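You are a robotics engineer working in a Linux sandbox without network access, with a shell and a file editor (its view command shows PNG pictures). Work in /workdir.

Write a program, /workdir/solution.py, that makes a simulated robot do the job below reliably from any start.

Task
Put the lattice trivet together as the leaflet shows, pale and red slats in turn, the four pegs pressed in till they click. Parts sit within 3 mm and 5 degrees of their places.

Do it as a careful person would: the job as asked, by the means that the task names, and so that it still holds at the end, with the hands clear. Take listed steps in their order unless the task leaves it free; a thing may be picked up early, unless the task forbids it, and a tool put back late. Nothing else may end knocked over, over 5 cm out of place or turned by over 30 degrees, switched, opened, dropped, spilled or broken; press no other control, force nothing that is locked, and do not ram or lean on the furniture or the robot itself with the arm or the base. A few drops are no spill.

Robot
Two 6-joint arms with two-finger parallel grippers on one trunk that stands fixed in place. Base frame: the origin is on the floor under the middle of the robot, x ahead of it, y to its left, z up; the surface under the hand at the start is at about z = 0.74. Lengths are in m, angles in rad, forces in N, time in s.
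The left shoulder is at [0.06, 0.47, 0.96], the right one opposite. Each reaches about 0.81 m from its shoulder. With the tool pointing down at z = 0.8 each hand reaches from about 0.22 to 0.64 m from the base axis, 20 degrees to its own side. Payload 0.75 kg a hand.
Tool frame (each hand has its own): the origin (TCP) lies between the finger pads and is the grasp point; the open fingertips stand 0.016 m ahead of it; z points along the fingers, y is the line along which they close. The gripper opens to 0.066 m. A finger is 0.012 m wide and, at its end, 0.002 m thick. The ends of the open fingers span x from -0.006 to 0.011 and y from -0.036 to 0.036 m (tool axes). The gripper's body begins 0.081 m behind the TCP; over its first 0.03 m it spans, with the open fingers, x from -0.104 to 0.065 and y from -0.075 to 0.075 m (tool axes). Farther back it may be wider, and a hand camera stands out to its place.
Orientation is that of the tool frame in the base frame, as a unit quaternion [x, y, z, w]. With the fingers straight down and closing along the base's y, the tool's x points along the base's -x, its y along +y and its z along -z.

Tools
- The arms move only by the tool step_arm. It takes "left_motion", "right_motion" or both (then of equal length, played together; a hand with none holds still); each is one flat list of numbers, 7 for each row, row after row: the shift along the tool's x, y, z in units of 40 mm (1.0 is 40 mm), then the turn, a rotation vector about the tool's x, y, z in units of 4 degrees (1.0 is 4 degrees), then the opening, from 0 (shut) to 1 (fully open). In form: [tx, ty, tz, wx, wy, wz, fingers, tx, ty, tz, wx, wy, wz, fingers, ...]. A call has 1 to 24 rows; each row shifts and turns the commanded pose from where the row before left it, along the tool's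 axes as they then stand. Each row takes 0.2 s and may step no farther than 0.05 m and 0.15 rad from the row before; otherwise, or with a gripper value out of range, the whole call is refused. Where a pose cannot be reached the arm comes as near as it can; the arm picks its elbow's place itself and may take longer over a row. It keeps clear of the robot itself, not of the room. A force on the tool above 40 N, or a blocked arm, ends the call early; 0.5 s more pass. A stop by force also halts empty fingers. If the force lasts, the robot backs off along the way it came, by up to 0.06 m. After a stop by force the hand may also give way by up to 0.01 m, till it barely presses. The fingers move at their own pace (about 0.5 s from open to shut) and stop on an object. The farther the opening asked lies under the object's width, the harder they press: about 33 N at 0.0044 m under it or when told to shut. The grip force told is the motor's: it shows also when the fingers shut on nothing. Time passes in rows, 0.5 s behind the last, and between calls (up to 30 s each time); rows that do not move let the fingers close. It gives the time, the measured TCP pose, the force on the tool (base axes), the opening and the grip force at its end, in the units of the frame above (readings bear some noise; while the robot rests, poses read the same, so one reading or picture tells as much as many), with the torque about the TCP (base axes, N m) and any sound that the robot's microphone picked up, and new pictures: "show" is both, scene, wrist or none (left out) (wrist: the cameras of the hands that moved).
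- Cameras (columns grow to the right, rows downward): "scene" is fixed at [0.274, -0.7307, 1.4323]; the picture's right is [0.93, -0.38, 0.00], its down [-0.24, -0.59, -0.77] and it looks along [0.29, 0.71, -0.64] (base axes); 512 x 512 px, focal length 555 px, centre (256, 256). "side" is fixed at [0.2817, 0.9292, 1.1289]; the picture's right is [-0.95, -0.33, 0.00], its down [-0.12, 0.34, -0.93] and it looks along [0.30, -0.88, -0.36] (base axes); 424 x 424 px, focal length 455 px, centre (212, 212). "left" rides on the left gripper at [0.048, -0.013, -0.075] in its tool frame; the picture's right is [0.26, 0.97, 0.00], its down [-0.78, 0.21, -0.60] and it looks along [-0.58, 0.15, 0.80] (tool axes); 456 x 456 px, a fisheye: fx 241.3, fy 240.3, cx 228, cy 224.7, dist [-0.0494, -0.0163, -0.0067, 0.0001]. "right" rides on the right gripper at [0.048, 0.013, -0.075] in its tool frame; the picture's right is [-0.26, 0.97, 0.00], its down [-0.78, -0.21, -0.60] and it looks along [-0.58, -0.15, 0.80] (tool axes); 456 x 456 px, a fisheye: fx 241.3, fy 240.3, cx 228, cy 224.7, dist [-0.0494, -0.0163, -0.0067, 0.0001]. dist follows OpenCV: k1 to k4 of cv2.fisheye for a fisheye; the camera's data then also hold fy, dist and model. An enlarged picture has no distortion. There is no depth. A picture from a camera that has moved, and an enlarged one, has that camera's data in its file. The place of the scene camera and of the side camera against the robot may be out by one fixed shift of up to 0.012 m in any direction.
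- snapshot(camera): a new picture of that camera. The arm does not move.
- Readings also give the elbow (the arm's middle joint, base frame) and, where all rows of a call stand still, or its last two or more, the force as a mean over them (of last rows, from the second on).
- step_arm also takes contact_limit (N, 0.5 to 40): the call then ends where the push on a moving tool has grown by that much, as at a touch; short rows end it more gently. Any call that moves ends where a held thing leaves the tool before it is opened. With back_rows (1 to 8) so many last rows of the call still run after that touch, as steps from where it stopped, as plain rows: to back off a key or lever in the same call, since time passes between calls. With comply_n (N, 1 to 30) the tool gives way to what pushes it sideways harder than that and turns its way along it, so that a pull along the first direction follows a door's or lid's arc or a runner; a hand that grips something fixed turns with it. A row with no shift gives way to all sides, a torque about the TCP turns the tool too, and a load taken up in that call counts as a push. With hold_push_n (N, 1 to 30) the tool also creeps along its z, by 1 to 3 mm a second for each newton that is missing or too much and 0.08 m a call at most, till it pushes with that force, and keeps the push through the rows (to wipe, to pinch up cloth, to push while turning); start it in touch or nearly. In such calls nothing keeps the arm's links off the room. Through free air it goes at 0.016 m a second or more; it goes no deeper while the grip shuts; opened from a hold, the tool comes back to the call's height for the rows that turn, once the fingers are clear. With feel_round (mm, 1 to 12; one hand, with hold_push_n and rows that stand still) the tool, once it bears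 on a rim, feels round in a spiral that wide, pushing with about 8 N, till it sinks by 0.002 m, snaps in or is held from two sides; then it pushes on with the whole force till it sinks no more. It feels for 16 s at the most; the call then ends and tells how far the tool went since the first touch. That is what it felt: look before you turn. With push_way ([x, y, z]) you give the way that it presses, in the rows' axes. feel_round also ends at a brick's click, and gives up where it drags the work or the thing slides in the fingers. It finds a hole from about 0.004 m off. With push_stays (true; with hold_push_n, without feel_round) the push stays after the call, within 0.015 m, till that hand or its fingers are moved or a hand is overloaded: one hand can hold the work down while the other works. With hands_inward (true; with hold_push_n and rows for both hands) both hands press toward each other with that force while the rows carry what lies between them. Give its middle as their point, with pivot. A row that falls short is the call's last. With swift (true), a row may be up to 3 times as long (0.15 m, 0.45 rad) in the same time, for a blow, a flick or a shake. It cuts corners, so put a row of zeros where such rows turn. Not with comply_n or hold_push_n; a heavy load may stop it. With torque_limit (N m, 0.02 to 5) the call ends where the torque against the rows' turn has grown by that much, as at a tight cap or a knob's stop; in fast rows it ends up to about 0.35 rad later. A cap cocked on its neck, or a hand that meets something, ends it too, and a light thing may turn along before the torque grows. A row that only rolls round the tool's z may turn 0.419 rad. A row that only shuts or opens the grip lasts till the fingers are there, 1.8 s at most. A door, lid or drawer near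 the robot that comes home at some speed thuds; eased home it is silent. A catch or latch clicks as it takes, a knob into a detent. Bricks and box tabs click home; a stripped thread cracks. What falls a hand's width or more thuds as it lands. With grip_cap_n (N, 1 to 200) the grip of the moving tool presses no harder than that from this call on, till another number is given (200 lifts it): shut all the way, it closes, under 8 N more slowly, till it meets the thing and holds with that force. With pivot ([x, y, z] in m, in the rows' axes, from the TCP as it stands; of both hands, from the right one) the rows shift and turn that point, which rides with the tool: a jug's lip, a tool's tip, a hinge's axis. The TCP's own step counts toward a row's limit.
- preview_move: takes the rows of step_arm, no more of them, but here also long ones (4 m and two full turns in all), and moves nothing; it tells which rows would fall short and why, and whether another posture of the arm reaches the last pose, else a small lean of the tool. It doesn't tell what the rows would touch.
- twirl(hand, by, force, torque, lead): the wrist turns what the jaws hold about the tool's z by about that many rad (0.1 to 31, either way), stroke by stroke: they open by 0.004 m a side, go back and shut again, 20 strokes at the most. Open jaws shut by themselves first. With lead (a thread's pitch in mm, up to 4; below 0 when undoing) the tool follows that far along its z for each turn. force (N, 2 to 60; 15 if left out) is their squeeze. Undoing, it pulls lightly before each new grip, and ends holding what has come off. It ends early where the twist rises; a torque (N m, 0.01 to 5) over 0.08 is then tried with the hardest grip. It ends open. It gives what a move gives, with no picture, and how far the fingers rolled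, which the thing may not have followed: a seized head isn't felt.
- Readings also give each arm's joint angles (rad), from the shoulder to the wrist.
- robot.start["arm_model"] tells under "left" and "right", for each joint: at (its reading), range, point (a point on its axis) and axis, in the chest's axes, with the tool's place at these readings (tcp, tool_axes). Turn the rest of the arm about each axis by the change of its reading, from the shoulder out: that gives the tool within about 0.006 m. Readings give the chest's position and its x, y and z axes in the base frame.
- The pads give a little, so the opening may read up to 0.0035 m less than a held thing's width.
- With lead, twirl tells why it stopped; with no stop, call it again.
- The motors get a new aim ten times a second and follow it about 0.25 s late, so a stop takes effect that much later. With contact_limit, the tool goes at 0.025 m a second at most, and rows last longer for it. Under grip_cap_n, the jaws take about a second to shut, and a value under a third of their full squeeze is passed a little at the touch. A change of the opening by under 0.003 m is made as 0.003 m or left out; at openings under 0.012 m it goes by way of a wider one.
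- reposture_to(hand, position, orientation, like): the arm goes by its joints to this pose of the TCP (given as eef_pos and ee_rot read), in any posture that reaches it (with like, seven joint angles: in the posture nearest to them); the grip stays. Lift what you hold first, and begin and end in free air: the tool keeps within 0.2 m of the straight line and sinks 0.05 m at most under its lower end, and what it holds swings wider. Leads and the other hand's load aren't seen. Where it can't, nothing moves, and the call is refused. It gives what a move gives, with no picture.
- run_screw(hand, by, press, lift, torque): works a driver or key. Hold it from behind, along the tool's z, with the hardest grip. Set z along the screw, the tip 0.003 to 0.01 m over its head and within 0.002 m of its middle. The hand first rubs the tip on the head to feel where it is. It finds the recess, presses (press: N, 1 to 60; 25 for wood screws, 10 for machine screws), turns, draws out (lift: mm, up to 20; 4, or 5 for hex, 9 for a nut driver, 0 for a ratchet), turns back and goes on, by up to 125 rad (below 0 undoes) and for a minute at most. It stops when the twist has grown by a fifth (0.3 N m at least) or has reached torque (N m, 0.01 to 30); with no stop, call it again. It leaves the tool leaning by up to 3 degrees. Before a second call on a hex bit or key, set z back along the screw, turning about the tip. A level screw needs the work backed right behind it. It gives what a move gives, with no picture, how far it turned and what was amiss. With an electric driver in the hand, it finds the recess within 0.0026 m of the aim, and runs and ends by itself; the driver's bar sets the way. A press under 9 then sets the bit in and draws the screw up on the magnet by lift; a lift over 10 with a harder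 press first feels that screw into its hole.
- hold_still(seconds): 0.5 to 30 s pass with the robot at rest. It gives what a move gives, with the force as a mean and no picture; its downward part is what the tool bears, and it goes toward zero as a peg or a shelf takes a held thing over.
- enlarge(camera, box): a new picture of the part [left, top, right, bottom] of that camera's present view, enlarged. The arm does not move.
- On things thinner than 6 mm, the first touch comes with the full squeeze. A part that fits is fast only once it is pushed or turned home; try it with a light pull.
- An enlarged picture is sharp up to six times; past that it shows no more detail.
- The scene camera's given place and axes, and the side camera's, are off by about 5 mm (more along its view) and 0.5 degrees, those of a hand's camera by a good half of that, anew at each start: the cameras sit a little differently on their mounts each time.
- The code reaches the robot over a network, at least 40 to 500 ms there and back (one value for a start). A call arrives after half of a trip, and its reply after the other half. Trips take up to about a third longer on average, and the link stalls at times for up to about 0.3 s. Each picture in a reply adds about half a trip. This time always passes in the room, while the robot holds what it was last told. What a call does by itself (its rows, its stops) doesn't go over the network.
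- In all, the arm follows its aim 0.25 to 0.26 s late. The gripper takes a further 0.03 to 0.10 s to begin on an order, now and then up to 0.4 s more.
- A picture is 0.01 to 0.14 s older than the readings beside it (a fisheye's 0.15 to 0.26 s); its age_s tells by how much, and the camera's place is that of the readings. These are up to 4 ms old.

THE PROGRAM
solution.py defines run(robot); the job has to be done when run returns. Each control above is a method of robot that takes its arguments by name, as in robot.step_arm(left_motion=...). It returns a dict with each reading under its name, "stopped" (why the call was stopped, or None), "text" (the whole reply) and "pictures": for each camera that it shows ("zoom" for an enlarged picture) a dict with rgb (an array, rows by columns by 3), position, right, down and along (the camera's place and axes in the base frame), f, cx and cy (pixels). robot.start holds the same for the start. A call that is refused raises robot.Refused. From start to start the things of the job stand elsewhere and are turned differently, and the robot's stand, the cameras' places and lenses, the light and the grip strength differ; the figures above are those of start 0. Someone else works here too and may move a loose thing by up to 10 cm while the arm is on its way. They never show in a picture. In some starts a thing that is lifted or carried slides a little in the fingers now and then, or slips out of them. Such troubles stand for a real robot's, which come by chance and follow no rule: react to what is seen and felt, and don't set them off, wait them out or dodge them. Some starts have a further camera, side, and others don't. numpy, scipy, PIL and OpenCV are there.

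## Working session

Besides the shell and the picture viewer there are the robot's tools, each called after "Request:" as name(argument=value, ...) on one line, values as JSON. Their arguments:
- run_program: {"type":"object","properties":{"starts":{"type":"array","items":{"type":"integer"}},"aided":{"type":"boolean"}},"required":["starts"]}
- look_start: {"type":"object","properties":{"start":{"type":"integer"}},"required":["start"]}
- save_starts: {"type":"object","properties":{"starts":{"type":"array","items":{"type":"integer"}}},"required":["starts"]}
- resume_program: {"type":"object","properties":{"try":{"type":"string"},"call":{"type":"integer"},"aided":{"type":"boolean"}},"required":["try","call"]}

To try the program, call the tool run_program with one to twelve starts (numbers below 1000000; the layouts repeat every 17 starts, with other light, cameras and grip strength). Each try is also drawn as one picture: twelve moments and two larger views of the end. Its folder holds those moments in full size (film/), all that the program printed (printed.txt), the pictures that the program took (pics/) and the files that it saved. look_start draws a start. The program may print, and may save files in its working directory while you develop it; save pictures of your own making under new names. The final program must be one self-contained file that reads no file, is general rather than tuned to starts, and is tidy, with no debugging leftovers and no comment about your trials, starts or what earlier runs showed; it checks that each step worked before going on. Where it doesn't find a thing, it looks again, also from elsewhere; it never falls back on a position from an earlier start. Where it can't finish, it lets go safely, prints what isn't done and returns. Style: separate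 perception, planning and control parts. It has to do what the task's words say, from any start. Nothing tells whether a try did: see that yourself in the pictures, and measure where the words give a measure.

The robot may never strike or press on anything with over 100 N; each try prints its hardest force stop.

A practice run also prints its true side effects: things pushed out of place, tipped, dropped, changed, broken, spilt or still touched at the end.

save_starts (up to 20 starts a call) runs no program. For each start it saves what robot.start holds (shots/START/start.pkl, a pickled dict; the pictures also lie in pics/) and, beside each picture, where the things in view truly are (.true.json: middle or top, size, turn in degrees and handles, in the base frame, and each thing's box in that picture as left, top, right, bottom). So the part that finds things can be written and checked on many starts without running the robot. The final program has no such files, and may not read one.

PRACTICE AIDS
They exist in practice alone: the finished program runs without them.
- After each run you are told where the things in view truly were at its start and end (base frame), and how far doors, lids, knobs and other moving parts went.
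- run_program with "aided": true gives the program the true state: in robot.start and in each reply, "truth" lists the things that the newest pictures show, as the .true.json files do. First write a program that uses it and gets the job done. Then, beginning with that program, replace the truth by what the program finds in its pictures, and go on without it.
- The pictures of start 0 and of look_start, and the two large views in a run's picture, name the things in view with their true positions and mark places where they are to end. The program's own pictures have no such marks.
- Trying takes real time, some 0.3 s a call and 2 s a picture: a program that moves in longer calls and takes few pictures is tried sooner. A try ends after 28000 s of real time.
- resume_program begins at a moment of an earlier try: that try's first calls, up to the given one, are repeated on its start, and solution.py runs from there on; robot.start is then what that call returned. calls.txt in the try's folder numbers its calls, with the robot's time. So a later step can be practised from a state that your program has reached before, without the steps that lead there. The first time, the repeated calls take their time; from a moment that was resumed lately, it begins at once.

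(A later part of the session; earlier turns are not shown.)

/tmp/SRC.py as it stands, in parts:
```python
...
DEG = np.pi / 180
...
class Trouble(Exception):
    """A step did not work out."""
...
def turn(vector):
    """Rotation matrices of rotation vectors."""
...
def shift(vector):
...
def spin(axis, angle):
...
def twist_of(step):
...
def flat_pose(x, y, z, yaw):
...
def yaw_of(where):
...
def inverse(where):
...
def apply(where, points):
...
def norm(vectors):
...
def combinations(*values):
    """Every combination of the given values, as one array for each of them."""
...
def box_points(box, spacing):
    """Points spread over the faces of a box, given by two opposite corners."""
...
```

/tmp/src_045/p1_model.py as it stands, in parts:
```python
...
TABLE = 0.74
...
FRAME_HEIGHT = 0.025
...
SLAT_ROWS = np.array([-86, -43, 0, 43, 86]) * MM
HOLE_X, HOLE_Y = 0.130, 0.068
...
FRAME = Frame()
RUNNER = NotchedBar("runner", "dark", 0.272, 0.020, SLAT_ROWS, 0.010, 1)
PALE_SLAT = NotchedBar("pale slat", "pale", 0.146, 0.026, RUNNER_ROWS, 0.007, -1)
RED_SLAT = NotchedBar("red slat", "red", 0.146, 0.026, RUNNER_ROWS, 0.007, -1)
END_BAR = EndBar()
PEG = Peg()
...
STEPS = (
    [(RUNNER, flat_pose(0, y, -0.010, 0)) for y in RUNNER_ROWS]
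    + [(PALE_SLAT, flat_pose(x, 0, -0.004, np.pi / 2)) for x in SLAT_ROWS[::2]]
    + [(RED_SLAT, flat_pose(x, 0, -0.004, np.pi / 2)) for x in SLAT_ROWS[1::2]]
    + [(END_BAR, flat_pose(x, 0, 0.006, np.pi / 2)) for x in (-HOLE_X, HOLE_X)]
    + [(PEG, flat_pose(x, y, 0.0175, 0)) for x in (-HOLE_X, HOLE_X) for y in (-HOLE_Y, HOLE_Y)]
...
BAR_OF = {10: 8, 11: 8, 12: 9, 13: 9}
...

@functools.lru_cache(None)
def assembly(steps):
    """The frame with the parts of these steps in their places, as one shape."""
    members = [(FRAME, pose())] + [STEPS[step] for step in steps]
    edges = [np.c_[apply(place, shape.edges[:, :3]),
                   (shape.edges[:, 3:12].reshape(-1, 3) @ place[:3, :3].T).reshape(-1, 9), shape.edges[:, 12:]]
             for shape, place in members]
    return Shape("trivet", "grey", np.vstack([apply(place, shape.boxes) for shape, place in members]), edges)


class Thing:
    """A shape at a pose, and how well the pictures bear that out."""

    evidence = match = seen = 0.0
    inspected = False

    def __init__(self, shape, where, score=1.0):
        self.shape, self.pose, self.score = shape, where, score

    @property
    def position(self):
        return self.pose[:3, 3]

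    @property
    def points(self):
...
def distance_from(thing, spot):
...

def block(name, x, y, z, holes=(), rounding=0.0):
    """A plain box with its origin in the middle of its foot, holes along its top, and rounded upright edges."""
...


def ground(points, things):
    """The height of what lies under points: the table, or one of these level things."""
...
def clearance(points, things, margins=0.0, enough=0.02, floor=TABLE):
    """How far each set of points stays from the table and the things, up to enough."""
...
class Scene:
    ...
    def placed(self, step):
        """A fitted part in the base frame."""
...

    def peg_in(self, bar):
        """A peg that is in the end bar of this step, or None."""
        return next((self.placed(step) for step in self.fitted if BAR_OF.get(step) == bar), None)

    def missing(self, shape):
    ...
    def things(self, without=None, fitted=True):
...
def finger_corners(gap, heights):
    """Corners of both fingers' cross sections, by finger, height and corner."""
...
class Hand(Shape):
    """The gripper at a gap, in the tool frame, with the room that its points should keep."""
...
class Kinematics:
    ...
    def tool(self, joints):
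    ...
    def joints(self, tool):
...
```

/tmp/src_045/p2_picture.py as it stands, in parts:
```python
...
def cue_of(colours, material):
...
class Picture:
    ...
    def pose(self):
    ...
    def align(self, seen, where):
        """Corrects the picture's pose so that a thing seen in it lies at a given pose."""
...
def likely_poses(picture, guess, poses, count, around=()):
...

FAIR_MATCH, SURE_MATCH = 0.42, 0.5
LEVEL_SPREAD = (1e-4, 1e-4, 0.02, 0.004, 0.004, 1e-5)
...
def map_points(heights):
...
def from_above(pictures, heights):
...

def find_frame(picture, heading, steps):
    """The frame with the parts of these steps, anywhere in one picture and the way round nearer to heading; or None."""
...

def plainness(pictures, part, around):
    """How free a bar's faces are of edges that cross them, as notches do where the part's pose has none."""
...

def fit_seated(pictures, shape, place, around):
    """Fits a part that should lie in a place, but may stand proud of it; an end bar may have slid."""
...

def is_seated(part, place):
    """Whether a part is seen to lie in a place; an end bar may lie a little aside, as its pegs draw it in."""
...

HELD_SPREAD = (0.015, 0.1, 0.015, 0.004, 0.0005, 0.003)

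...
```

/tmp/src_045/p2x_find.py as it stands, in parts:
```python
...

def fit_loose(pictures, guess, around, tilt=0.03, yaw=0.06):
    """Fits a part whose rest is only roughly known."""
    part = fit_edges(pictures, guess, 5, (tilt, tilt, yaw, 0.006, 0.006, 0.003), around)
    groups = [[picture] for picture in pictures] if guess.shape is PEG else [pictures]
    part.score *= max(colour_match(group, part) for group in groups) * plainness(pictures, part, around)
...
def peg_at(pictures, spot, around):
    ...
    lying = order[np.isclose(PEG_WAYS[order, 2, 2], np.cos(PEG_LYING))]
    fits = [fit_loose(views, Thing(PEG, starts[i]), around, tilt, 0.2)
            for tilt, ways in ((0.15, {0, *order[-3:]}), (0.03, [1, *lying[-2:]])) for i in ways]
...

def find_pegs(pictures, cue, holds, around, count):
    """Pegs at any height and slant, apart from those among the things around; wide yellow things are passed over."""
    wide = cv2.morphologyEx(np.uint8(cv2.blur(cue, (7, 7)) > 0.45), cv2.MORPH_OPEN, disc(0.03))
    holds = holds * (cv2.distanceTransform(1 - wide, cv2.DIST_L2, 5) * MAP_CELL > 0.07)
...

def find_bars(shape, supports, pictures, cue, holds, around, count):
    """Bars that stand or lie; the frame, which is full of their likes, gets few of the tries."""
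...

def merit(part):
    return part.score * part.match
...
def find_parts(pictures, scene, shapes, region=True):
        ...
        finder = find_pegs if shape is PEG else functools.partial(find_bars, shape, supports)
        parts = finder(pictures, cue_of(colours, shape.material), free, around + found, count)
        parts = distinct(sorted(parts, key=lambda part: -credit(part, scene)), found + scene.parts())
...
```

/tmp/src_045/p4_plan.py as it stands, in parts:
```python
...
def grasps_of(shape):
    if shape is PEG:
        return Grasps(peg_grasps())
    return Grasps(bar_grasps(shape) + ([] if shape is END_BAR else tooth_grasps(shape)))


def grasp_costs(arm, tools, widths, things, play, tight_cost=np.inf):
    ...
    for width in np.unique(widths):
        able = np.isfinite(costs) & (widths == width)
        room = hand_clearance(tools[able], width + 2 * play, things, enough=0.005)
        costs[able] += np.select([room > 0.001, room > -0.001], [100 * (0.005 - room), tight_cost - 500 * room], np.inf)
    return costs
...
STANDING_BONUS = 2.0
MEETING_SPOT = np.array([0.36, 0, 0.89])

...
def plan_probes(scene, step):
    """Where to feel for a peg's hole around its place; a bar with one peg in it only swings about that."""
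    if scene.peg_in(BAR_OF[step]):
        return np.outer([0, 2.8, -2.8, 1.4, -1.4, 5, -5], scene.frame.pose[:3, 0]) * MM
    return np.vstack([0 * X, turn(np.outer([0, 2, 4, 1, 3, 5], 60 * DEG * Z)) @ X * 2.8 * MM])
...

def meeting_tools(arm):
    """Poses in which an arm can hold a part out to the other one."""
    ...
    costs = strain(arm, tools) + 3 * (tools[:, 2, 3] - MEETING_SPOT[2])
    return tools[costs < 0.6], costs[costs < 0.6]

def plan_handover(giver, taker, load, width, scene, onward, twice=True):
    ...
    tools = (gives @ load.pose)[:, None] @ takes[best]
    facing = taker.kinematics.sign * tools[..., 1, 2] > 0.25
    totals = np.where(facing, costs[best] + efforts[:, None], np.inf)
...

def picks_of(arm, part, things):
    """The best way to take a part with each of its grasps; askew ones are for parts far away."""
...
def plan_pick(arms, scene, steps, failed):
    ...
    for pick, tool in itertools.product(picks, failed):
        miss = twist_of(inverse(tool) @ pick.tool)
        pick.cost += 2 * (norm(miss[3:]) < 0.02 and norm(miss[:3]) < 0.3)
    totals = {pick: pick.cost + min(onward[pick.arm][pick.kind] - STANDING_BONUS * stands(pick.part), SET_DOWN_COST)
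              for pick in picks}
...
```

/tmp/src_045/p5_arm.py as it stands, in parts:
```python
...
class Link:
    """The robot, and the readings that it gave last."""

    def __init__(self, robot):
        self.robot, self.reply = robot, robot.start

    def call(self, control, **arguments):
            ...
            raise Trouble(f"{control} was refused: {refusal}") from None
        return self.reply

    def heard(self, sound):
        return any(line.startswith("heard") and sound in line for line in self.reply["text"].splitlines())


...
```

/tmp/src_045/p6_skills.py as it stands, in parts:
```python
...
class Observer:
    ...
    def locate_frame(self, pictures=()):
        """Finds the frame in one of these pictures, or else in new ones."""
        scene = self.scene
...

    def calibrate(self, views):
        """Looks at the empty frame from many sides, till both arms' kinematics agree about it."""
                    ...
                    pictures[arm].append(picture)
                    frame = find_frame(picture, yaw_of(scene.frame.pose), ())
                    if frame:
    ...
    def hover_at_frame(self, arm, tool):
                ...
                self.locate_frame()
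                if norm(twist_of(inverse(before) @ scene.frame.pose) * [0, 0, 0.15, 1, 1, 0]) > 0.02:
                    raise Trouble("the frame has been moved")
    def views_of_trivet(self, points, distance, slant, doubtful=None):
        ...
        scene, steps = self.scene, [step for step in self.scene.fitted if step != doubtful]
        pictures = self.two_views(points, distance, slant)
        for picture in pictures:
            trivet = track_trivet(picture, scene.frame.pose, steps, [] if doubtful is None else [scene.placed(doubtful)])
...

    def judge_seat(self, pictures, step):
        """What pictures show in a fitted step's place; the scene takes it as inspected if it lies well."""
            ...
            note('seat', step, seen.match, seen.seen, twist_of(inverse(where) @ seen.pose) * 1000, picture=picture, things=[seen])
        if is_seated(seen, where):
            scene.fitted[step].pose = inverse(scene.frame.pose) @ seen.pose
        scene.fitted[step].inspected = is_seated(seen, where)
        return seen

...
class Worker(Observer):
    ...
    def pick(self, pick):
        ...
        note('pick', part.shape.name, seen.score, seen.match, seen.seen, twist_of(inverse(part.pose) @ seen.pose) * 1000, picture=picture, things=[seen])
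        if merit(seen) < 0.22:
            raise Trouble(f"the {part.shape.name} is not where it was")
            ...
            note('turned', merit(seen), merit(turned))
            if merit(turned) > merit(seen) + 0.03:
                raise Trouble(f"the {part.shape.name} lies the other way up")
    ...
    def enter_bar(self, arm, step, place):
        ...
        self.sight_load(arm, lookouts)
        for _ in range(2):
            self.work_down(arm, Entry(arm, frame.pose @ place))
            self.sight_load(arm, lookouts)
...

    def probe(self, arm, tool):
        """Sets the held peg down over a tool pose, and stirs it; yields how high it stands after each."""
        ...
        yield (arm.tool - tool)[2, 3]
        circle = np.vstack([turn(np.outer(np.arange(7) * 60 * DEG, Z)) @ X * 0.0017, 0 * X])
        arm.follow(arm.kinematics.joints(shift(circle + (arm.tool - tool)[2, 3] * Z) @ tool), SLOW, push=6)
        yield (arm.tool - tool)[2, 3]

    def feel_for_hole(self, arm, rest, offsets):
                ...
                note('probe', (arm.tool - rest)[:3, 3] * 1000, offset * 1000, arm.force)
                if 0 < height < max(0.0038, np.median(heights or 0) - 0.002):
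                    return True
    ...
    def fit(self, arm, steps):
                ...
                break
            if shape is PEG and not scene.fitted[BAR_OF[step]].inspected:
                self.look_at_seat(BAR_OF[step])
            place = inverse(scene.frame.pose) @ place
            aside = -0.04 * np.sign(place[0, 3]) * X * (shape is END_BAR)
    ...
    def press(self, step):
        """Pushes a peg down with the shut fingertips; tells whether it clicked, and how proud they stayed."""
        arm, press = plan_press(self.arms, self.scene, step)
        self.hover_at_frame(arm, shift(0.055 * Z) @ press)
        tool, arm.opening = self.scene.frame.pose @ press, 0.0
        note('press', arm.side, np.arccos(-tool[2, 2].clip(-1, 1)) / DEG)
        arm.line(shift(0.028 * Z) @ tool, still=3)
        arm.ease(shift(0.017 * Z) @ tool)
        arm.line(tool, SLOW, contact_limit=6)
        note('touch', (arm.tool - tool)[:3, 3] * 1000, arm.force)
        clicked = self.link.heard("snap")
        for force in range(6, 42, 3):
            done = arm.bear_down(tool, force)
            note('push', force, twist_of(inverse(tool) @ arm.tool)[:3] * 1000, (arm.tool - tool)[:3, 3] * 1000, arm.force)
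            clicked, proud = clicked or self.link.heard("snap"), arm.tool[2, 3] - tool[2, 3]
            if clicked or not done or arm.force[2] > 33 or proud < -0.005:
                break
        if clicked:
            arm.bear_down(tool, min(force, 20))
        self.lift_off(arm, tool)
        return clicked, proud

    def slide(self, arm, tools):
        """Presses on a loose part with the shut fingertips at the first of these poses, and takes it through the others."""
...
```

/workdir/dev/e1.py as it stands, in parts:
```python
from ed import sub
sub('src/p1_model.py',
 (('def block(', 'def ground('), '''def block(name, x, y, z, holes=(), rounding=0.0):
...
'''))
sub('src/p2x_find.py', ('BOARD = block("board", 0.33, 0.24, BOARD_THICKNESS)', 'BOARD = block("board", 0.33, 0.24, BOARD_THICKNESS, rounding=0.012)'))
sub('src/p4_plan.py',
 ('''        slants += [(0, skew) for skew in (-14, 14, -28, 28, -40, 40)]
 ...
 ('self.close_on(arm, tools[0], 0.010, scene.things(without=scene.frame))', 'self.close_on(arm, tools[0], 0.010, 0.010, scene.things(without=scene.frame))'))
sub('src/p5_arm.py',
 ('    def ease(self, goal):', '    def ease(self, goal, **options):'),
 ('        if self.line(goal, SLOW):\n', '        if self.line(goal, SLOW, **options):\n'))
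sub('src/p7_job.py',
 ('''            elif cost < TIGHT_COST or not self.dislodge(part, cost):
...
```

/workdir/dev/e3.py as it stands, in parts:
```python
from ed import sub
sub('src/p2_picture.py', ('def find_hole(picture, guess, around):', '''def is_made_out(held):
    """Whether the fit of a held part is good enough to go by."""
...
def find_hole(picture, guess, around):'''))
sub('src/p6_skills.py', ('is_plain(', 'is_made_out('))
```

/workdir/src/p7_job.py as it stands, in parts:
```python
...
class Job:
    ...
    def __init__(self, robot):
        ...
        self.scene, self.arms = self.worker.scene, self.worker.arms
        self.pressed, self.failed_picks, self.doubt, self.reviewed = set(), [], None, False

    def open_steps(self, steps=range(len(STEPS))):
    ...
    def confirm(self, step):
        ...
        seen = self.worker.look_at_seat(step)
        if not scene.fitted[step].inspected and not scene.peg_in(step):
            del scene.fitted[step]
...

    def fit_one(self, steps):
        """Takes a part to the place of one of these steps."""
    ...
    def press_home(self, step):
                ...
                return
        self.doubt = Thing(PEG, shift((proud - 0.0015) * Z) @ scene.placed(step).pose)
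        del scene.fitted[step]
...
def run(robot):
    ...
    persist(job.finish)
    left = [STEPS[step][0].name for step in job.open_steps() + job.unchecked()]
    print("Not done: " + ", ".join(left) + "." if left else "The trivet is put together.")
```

View /workdir/pics/m.png

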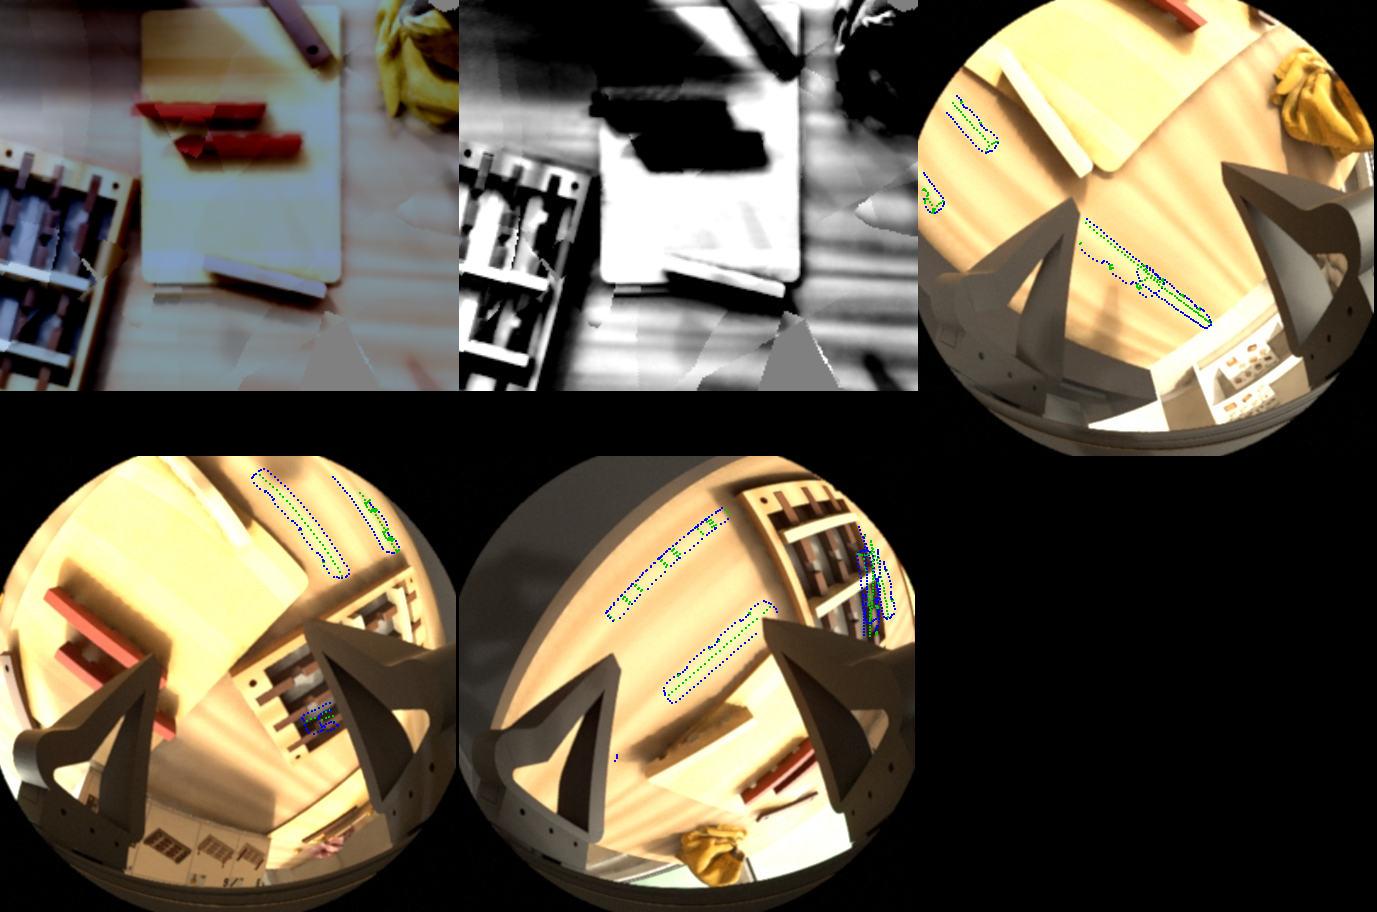

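```bash
cd /workdir/dev; cat > e46.py <<'E'
from ed import sub
# ---- model
sub('src/p1_model.py',
('''    def peg_in(self, bar):
        """A peg that is in the end bar of this step, or None."""
        return next((self.placed(step) for step in self.fitted if BAR_OF.get(step) == bar), None)
''','''    def pegs_in(self, bar):
        """The pegs that are in the end bar of this step."""
        return [self.placed(step) for step in self.fitted if BAR_OF.get(step) == bar]
'''),
('''def block(name''','''def displacement(thing, other):
    """How far a point of a thing's outline lies at most from its like on another."""
    return norm(apply(thing.pose, thing.shape.bounds) - apply(other.pose, thing.shape.bounds)).max()


def block(name'''))
# ---- picture
sub('src/p2_picture.py',
('FAIR_MATCH, SURE_MATCH = 0.42, 0.5','FAIR_MATCH, SURE_MATCH, CLEAR_MATCH = 0.42, 0.5, 0.6'),
(('def find_frame(','def plainness'),'''def find_frame(picture, known, steps):
    """The frame with the parts of these steps, anywhere in one picture and the way round that it was known; or None."""
    def fit(where):
        frame = Thing(FRAME, where)
        for pixels in (14, 4):
            if steps:
                frame = track_trivet(picture, frame.pose, steps)
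            else:
                frame = fit_edges([picture], frame, pixels, (0.06,) * 3 + (0.02,) * 3)
        shown = frame.match > SURE_MATCH if steps else frame.match > FAIR_MATCH and frame.score > 0.6
        return [frame] if shown and frame.seen > 0.3 else []

    yaws = (yaw_of(known.pose) if known else 0) + np.arange(-15, 15) * 6 * DEG
    colours, holds = from_above([picture], TABLE + 0.012)
    places = find_outline(cue_of(colours, "grey"), holds, [[(0, *FRAME.INNER)]], 0.016, yaws, 0.03, 3, 0.04)
    stripes = [(STEPS[step][1][0, 3], *RED_SLAT.size[1::-1] / 2) for step in steps if STEPS[step][0] is RED_SLAT]
    if stripes:
        colours, holds = from_above([picture], TABLE + 0.032)
        places = find_outline(cue_of(colours, "red"), holds, [stripes], 0.012, yaws, 0.03, 3, 0.02) + places
    guesses, found = [flat_pose(x, y, TABLE + FRAME_HEIGHT, yaw) for x, y, yaw in places], []
    for where in [known.pose] + guesses if steps else guesses + [known.pose] if known else guesses:
        found += fit(where)
        if found and found[-1].match > CLEAR_MATCH + 0.04:
            return found[-1]
    if found and steps:
        best = max(found, key=lambda frame: frame.evidence)
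        found += [frame for row in SLAT_ROWS[[0, 1, 3, 4]] for frame in fit(best.pose @ shift(row * X))]
    return max(found, key=lambda frame: frame.evidence, default=None)


'''),
(('def fit_seated(','def is_seated'),'''@functools.lru_cache(None)
def end_bar_slips():
    """How an end bar may have left its place on the frame: slightly, swung about either hole, or far."""
    near = combinations(*[np.arange(-5, 6) * 0.0015] * 2, 0, np.arange(-7, 8) * 0.012)
    far = combinations(np.arange(-25, 26) * 0.003, np.arange(-9, 10) * 0.0025, 0, np.arange(-9, 10) * 0.025)
    swings = [shift(x * X) @ spin(Z, np.arange(-100, 101) * 0.006) @ shift(-x * X) for x in (-HOLE_Y, HOLE_Y)]
    return flat_pose(*near), np.vstack(swings), flat_pose(*far)


def fit_seated(pictures, shape, place, around):
    """Fits a part that should lie in a place, but may stand proud of it; an end bar may have slid."""
    def fit(start):
        return fit_edges(pictures, Thing(shape, start), 4, (0.02,) * 3 + (0.003,) * 3, around, by_material=False)

    pitch = 0.009 / shape.size[0] * (shape is not PEG)
    fits = [fit(place @ shift(rise * Z) @ spin(Y, way * pitch))
            for rise, way in ((0, 0), (0.0045, 1), (0.0045, -1), (0.009, 0))]
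    for slips, picture in itertools.product(end_bar_slips() if shape is END_BAR else (), pictures[-2:]):
        if max(seen.match for seen in fits) < CLEAR_MATCH or len(slips) < 2000:
            fits += map(fit, likely_poses(picture, Thing(shape, place), place @ slips, 2, around))
    return max(fits, key=lambda seen: seen.match + 0.05 * (seen is fits[0]))


'''),
(('def is_seated','HELD_SPREAD = '),'''def is_seated(part, place, pegs):
    """Whether a part is seen to lie in a place. Its pegs draw an end bar in, so it may lie aside, or swung about one."""
    if len(pegs) == 1:
        pivot = shift(pegs[0].position)
        place = pivot @ spin(Z, yaw_of(inverse(place) @ part.pose)) @ inverse(pivot) @ place
    leeway = np.array([0.008, 0.008, 0.0045]) if part.shape is END_BAR else 0.0045
    return part.match > FAIR_MATCH and norm((part.points - apply(place, part.shape.points)) / leeway).max() < 1


'''))
# ---- finder
sub('src/p2x_find.py',
('''def fit_loose(pictures, guess, around, tilt=0.03, yaw=0.06):
    """Fits a part whose rest is only roughly known."""
    part = fit_edges(pictures, guess, 5, (tilt, tilt, yaw, 0.006, 0.006, 0.003), around)
''','''def fit_loose(pictures, guess, around, turns=(0.03, 0.03, 0.06)):
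    """Fits a part whose rest is only roughly known; turns are the doubts in its roll, pitch and yaw."""
    part = fit_edges(pictures, guess, 5, (*turns, 0.006, 0.006, 0.003), around, turn(yaw_of(guess.pose) * Z))
'''),
('around, tilt, 0.2)','around, (tilt, tilt, 0.2))'),
(('def find_bars(','def merit'),'''def bar_at(pictures, shape, level, supports, around):
    """The bar near a level place: on one of its faces, or else leaning on a board's edge."""
    def fits_near(guess, roll):
        views, guess = best_views(pictures, apply(guess, shape.points)), Thing(shape, guess)
        return [fit_loose(views, Thing(shape, start), around, (roll, 0.03, 0.06))
                for start in likely_poses(views[0], guess, slips @ guess.pose, 2, around)]

    along, across, twist = combinations(np.arange(-8, 9) * 0.002, np.arange(-5, 6) * 0.002, np.arange(-3, 4) * 0.006)
    slips = level @ flat_pose(along, across, 0, twist / shape.size[0]) @ inverse(level)
    faces = range(2 if shape is END_BAR else 4)
    fits = [fit for face in faces for fit in fits_near(laid_down(shape, level, face, supports), 0.03)]
    steps = np.ptp(ground(apply(level, np.outer([-0.025, 0.025], Y)), [on for on in supports if on.shape is BOARD]))
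    if steps and 0.1 < max(map(merit, fits), default=0) < 0.55:
        for face, roll in itertools.product([0] if shape is END_BAR else [1, 3], (-0.55, 0.55)):
            fits += fits_near(shift((TABLE + 0.012) * Z) @ level @ spin(X, face * np.pi / 2 + roll), 0.2)
    return sorted(fits, key=merit)[-1:]


def bar_places(shape, supports, colours, holds):
    """Level places where the map suggests a bar: by its colour, and in turn by how it stands out near a board."""
    half = shape.size[0] / 2
    outlines = [[(0, half, width)] for width in {RUNNER: [0.008], END_BAR: [0.013]}.get(shape, [0.008, 0.013])]
    yaws = np.linspace(0, np.pi, int(300 * half), endpoint=False)
    maps = [(np.clip(cue_of(colours, shape.material), -0.15, 0.4), holds)]
    if shape is PALE_SLAT:
        near = footprints([thing for thing in supports if thing.shape is BOARD], 0.06)
        maps.append((np.clip(cue_of(colours, "grey") + cue_of(colours, "pale") / 2, -0.6, 0.6), holds * near))
    places = [find_outline(cue, where, outlines, 0.012, yaws, 0.02, 50, 0.016) for cue, where in maps]
    return [flat_pose(x, y, 0, yaw) for x, y, yaw in filter(None, itertools.chain(*itertools.zip_longest(*places)))]


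def find_bars(shape, supports, pictures, colours, holds, around, count):
    """Bars that stand or lie; the frame, which is full of their likes, gets few of the tries."""
    found, tried, tries = [], [], {False: count + 7, True: 4}
    for level in bar_places(shape, supports, colours, holds):
        sure, spot = [part for part in found if merit(part) > 0.5], level[:3, 3] + TABLE * Z
        on_frame = any(distance_from(thing, spot) < 0.005 for thing in supports if thing.shape is FRAME)
        taken = [np.abs(apply(inverse(level), part.position[None])[0, :2]) < (shape.size[0] / 2, 0.012) for part in sure]
        taken += [np.abs((inverse(level) @ other)[[0, 1, 1], [3, 3, 0]]) < (0.008, 0.005, 0.08) for other in tried]
        if len(sure) < count and tries[on_frame] and not any(map(all, taken)):
            found = distinct(sorted(found + bar_at(pictures, shape, level, supports, around), key=merit, reverse=True))
            tried.append(level)
            tries[on_frame] -= 1
    return found


'''),
('''def find_pegs(pictures, cue, holds, around, count):''','''def find_pegs(pictures, colours, holds, around, count):'''),
('cv2.blur(cue, (7, 7))','cv2.blur(cue_of(colours, "brass"), (7, 7))'),
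('finder(pictures, cue_of(colours, shape.material), free','finder(pictures, colours, free'))
# ---- planning
sub('src/p4_plan.py',
('MEETING_SPOT = np.array([0.36, 0, 0.89])','MEETING_SPOT, MEETING_FLOOR = np.array([0.36, 0, 0.92]), 0.815'),
('scene.peg_in(BAR_OF[step])','scene.pegs_in(BAR_OF[step])'),
('[0, 2.8, -2.8, 1.4, -1.4, 5, -5]','[0, 2.6, -2.6, 5.2, -5.2, 1.3, -1.3]'),
('''def meeting_tools(arm):''','''def stays_high(tools):
    """Whether the hand's body keeps well over the trivet at tool poses, and when drawn back from them."""
    corners = np.vstack([box_points(box, 1) for box in Hand.BODY])
    lowest = (tools[..., 2, :3] @ corners.T).min(-1) + tools[..., 2, 3]
    return lowest - 0.06 * np.maximum(tools[..., 2, 2], 0) > MEETING_FLOOR


def meeting_tools(arm):'''),
('''    return tools[costs < 0.6], costs[costs < 0.6]''','''    able = (costs < 0.6) & stays_high(tools)
    return tools[able], costs[able]'''),
('''facing = taker.kinematics.sign * tools[..., 1, 2] > 0.25''','''facing = (taker.kinematics.sign * tools[..., 1, 2] > 0.25) & stays_high(tools)'''),
('''        able = np.isfinite(costs)
        if skew and''','''        able = np.isfinite(costs)
        costs[able] += crowding(tools[able], np.broadcast_to(spans, costs.shape)[able], things)
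        if skew and'''),
('''def picks_of(arm''','''def crowding(tools, spans, things):
    """The cost of having things close beside the fingertips, whatever lies under them."""
    tips = finger_corners(0, np.array([0.016, 0.008])).reshape(-1, 3)
    points = tips + np.sign(tips[:, 1] + np.repeat([1e-6, -1e-6], 8))[:, None] * Y * (spans[:, None, None] / 2 + PICK_PLAY)
    return 200 * (0.007 - clearance(apply(tools, points) + 0.005 * Z, things, enough=0.007, floor=-np.inf)) if len(tools) else 0


def picks_of(arm'''),
('''        miss = twist_of(inverse(tool) @ pick.tool)
        pick.cost += 2 * (norm(miss[3:]) < 0.02 and norm(miss[:3]) < 0.3)
''','''        miss = inverse(tool) @ pick.tool
        if norm(miss[:3, 3]) < 0.02:
            pick.cost += 1 * (shape is not PEG) + 1.5 * (min(abs(miss[1, 1]), miss[2, 2]) > 0.95)
'''))
# ---- skills
sub('src/p6_skills.py',
(('        """Finds the frame in one of these','    def calibrate'),'''        """Finds the frame in one of these pictures, or else in new ones; a poor find needs a second one like it."""
        scene = self.scene
        earlier = [scene.frame] if scene.frame else []
        for picture in itertools.chain(pictures, self.looks_for_frame()):
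            frame = find_frame(picture, scene.frame, scene.fitted)
            note('locate', frame and (frame.position * 1000, yaw_of(frame.pose) / DEG, frame.match), picture=picture, things=[frame] if frame else [])
            if frame and (frame.match > CLEAR_MATCH or any(displacement(frame, other) < 0.01 for other in earlier)):
                scene.frame = Thing(FRAME, frame.pose)
                return
            earlier += [frame] if frame else []
        raise Trouble("the frame is not in sight")

'''),
('find_frame(picture, yaw_of(scene.frame.pose), ())','find_frame(picture, scene.frame, ())'),
('''                if norm(twist_of(inverse(before) @ scene.frame.pose) * [0, 0, 0.15, 1, 1, 0]) > 0.02:''','''                if displacement(scene.frame, Thing(FRAME, before)) > 0.025:'''),
(('        pictures = self.two_views(points, distance, slant)\n','    def judge_seat'),'''        pictures, aligned = self.two_views(points, distance, slant), False
        for picture in pictures:
            trivet = track_trivet(picture, scene.frame.pose, steps, [] if doubtful is None else [scene.placed(doubtful)])
            note('align', trivet.match, trivet.seen, twist_of(inverse(scene.frame.pose) @ trivet.pose) * 1000)
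            if trivet.match > FAIR_MATCH:
                picture.align(trivet, scene.frame.pose)
                aligned = True
        if not aligned:
            self.locate_frame()
        return pictures

'''),
('''        if is_seated(seen, where):
            scene.fitted[step].pose = inverse(scene.frame.pose) @ seen.pose
        scene.fitted[step].inspected = is_seated(seen, where)
''','''        scene.fitted[step].inspected = is_seated(seen, where, scene.pegs_in(step))
        if scene.fitted[step].inspected:
            scene.fitted[step].pose = inverse(scene.frame.pose) @ seen.pose
'''),
('if merit(seen) < 0.22:','if merit(seen) < 0.22 and seen.match < CLEAR_MATCH:'),
('if merit(turned) > merit(seen) + 0.03:','if merit(turned) > merit(seen) + 0.03 and turned.match > seen.match:'),
('''            if shape is PEG and not scene.fitted[BAR_OF[step]].inspected:
                self.look_at_seat(BAR_OF[step])
''','''            if shape is PEG:
                seen = self.look_at_seat(BAR_OF[step])
                if not scene.fitted[BAR_OF[step]].inspected and (seen.match > SURE_MATCH or not scene.pegs_in(BAR_OF[step])):
                    raise Trouble("the end bar has been moved")
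'''))
sub('src/p5_arm.py',
('''        self.robot, self.reply = robot, robot.start
''','''        self.robot, self.reply, self.clicks = robot, robot.start, 0
'''),
('''        return self.reply

    def heard(self, sound):
        return any(line.startswith("heard") and sound in line for line in self.reply["text"].splitlines())
''','''        self.clicks += any(line.startswith("heard") and "snap" in line for line in self.reply["text"].splitlines())
        return self.reply
'''),
('"""The robot, and the readings that it gave last."""','"""The robot, the readings that it gave last, and how many clicks it has heard."""'))
sub('src/p6_skills.py',
(('        arm, press = plan_press(','    def slide'),'''        arm, press = plan_press(self.arms, self.scene, step)
        self.hover_at_frame(arm, shift(0.055 * Z) @ press)
        tool, arm.opening, clicks = self.scene.frame.pose @ press, 0.0, self.link.clicks
        note('press', arm.side, np.arccos(-tool[2, 2].clip(-1, 1)) / DEG)
        arm.line(shift(0.028 * Z) @ tool, still=3)
        arm.ease(shift(0.017 * Z) @ tool)
        arm.line(tool, SLOW, contact_limit=6)
        note('touch', (arm.tool - tool)[:3, 3] * 1000, arm.force)
        for force in range(6, 42, 3):
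            if force == 30:
                self.stir(arm, tool, 16)
            done, proud = arm.bear_down(tool, force), arm.tool[2, 3] - tool[2, 3]
            note('push', force, twist_of(inverse(tool) @ arm.tool)[:3] * 1000, (arm.tool - tool)[:3, 3] * 1000, arm.force)
            if self.link.clicks > clicks or not done or arm.force[2] > 34 or proud < -0.005:
                break
        if self.link.clicks > clicks:
            arm.bear_down(tool, min(force, 20))
        self.lift_off(arm, tool)
        return self.link.clicks > clicks, proud

'''),
('''        circle = np.vstack([turn(np.outer(np.arange(7) * 60 * DEG, Z)) @ X * 0.0017, 0 * X])
        arm.follow(arm.kinematics.joints(shift(circle + (arm.tool - tool)[2, 3] * Z) @ tool), SLOW, push=6)
        yield''','''        self.stir(arm, tool, 6)
        yield'''),
('''    def probe(self''','''    def stir(self, arm, tool, force):
        """Moves in a small circle over a tool pose, bearing down with a force."""
        circle = np.vstack([turn(np.outer(np.arange(7) * 60 * DEG, Z)) @ X * 0.0017, 0 * X])
        arm.follow(arm.kinematics.joints(shift(circle + (arm.tool - tool)[2, 3] * Z) @ tool), SLOW, push=force)

    def probe(self'''),
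('''                if 0 < height < max(0.0038, np.median(heights or 0) - 0.002):''','''                if 0 < height < (np.median(heights[-4:]) - 0.002 if len(heights) > 1 else max(0.0038, sum(heights) - 0.002)):'''))
sub('src/p7_job.py',
('''        self.pressed, self.failed_picks, self.doubt, self.reviewed = set(), [], None, False
''','''        self.pressed, self.spoilt, self.failed_picks, self.doubt, self.reviewed = set(), set(), [], None, False
'''),
(('        if not scene.fitted[step].inspected and not scene.peg_in','    def fit_one'),'''        if not scene.fitted[step].inspected and not scene.pegs_in(step):
            del scene.fitted[step]
            self.pressed.discard(step)
            if seen.match > (SURE_MATCH if seen.shape is END_BAR else CLEAR_MATCH):
                scene.loose.append(seen)
                self.doubt = None
            raise Trouble(f"the {seen.shape.name} does not lie in its place")
        if not scene.fitted[step].inspected and len(scene.pegs_in(step)) == 2 and seen.match > SURE_MATCH:
            self.spoilt.add(step)
        scene.fitted[step].inspected, self.doubt = True, None

'''),
(('        for _ in range(2):\n            clicked, proud','        self.doubt = Thing(PEG'),'''        for presses in range(1, 5):
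            clicked, proud = self.worker.press(step)
            if clicked or presses == 4 and proud < 0.005:
                self.pressed.add(step)
                self.spoilt |= set() if clicked else {step}
                scene.fitted[step].inspected = clicked
                return
            if presses > 1 and not -0.005 < proud < 0.0115:
                break
'''),
('job.open_steps() + job.unchecked()]','job.open_steps() + job.unchecked() + sorted(job.spoilt)]'))
E
python3 e46.py && cat > t72.py <<'E'
from lib import *
VERBOSE[0]=False
def cp(run,call): return load_cp(run+'/'+max((f for f in glob.glob('/workdir/runs/'+run+'/cp_*') if int(f.split('_')[-1][:-4])<=call),key=lambda f:int(f.split('_')[-1][:-4])).split('/')[-1])
ims=[]
for run,call,ns,reg in (('045_start36',719,range(184,196),None),('045_start36',719,range(201,213),None),('045_start34',345,(71,72),(742,-325)),('045_start34',345,(74,75),(742,-325))):
    sc=cp(run,call).scene; sc.loose=[p for p in sc.loose if p.shape is not PALE_SLAT]
    pics=[noted(run,n)[0] for n in ns]
    t=time.time(); found,h=find_parts(pics,sc,[PALE_SLAT],True if reg is None else norm(map_points(.76)-np.r_[reg,760]/1000)<.14); print(run,len(found),time.time()-t)
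    for p in (found+h)[:3]: print('  ',p.position*1000,int(np.arccos(p.pose[2,2])/DEG),round(p.score,2),round(p.match,2))
    if found:
        ims.append(draw(best_views(pics,found[0].points)[0],found))
        if reg:
            job=cp(run,call); P=sorted(picks_of(job.arms[1],found[0],sc.things()),key=lambda p:p.cost); print([(round(p.cost,1),p.width,round(p.span,3),int(np.arccos(-p.tool[2,2])/DEG)) for p in P[:4]])
for run,call,step,ns in (('045_start44',795,9,(177+1,179)),('045_start44',795,9,(178,179,180,181)),('045_start38',571,8,(125,126)),('045_start38',708,8,(149,150)),('045_start38',708,8,(151,152)),('045_start38',1035,8,(211,212)),('045_start38',1035,8,(213,214)),('045_start38',509,9,(112,113))):
    sc=cp(run,call).scene; pics=[noted(run,n)[0] for n in ns]; steps=[s for s in sc.fitted if s!=step]
    for p in pics:
        tr=track_trivet(p,sc.frame.pose,steps,[sc.placed(step)])
        if tr.match>FAIR_MATCH: p.align(tr,sc.frame.pose)
    where=sc.frame.pose@STEPS[step][1]; t=time.time()
    seen=fit_seated(pics,END_BAR,where,sc.things(fitted=False)+[sc.placed(o) for o in steps])
    print(run,ns,round(time.time()-t,1),round(seen.match,2),twist_of(inverse(where)@seen.pose)*1000,is_seated(seen,where,sc.pegs_in(step)))
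    ims.append(draw(pics[0],[seen]))
mont(ims,4,scale=.75)
E
python3 t72.py
```

```text
045_start36 1 6.660330295562744
   [ 375.36 -270.72  763.18] 1 0.78 0.67
   [396.77  55.42 767.47] 89 0.0 0.32
045_start36 0 18.348817110061646
   [ 224.03 -154.96  752.43] 2 0.64 0.36
   [ 539.47 -346.6   751.5 ] 72 0.54 0.37
   [ 314.52 -338.7   750.15] 2 0.44 0.4
045_start34 1 9.979074478149414
   [ 720.45 -319.35  754.69] 72 0.74 0.56
   [ 770.11 -375.16  755.42] 90 0.07 0.21
   [ 767.06 -300.75  751.12] 90 0.1 0.19
[(np.float64(3.9), np.float64(0.032), np.float64(0.032), 35), (np.float64(4.0), np.float64(0.032), np.float64(0.032), 35), (np.float64(4.4), np.float64(0.032), np.float64(0.032), 35), (np.float64(4.5), np.float64(0.032), np.float64(0.032), 29)]
045_start34 1 10.146996259689331
   [ 720.05 -319.92  749.72] 89 0.72 0.65
   [ 783.75 -379.41  752.37] 89 0.15 0.22
   [ 764.56 -305.74  752.3 ] 90 0.09 0.21
[(np.float64(14.3), np.float64(0.032), np.float64(0.032), 26), (np.float64(14.7), np.float64(0.032), np.float64(0.032), 26), (np.float64(15.0), np.float64(0.032), np.float64(0.032), 26), (np.float64(15.9), np.float64(0.032), np.float64(0.032), 20)]
045_start44 (178, 179) 1.3 0.78 [ 25.79  -1.29 -23.9   42.3    2.66   0.06] False
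045_start44 (178, 179, 180, 181) 2.1 0.76 [ 25.58  -1.89 -24.32  42.41   2.63  -0.06] False
045_start38 (125, 126) 1.4 0.58 [ -0.24   1.41 -59.93   0.03   4.96  -1.04] True
045_start38 (149, 150) 0.7 0.62 [  16.09    0.91 -106.22    0.84    6.3    -1.18] True
045_start38 (151, 152) 0.8 0.63 [  31.89   -1.88 -103.53    0.5     6.87   -0.2 ] True
045_start38 (211, 212) 1.5 0.49 [  -3.8     4.06 -110.88   -0.7     7.53   -1.37] False
045_start38 (213, 214) 1.6 0.56 [  12.75   10.73 -113.12    0.73    7.56   -0.83] False
045_start38 (112, 113) 0.9 0.7 [13.45 -2.48  2.27 -0.04  0.98 -0.58] True
```

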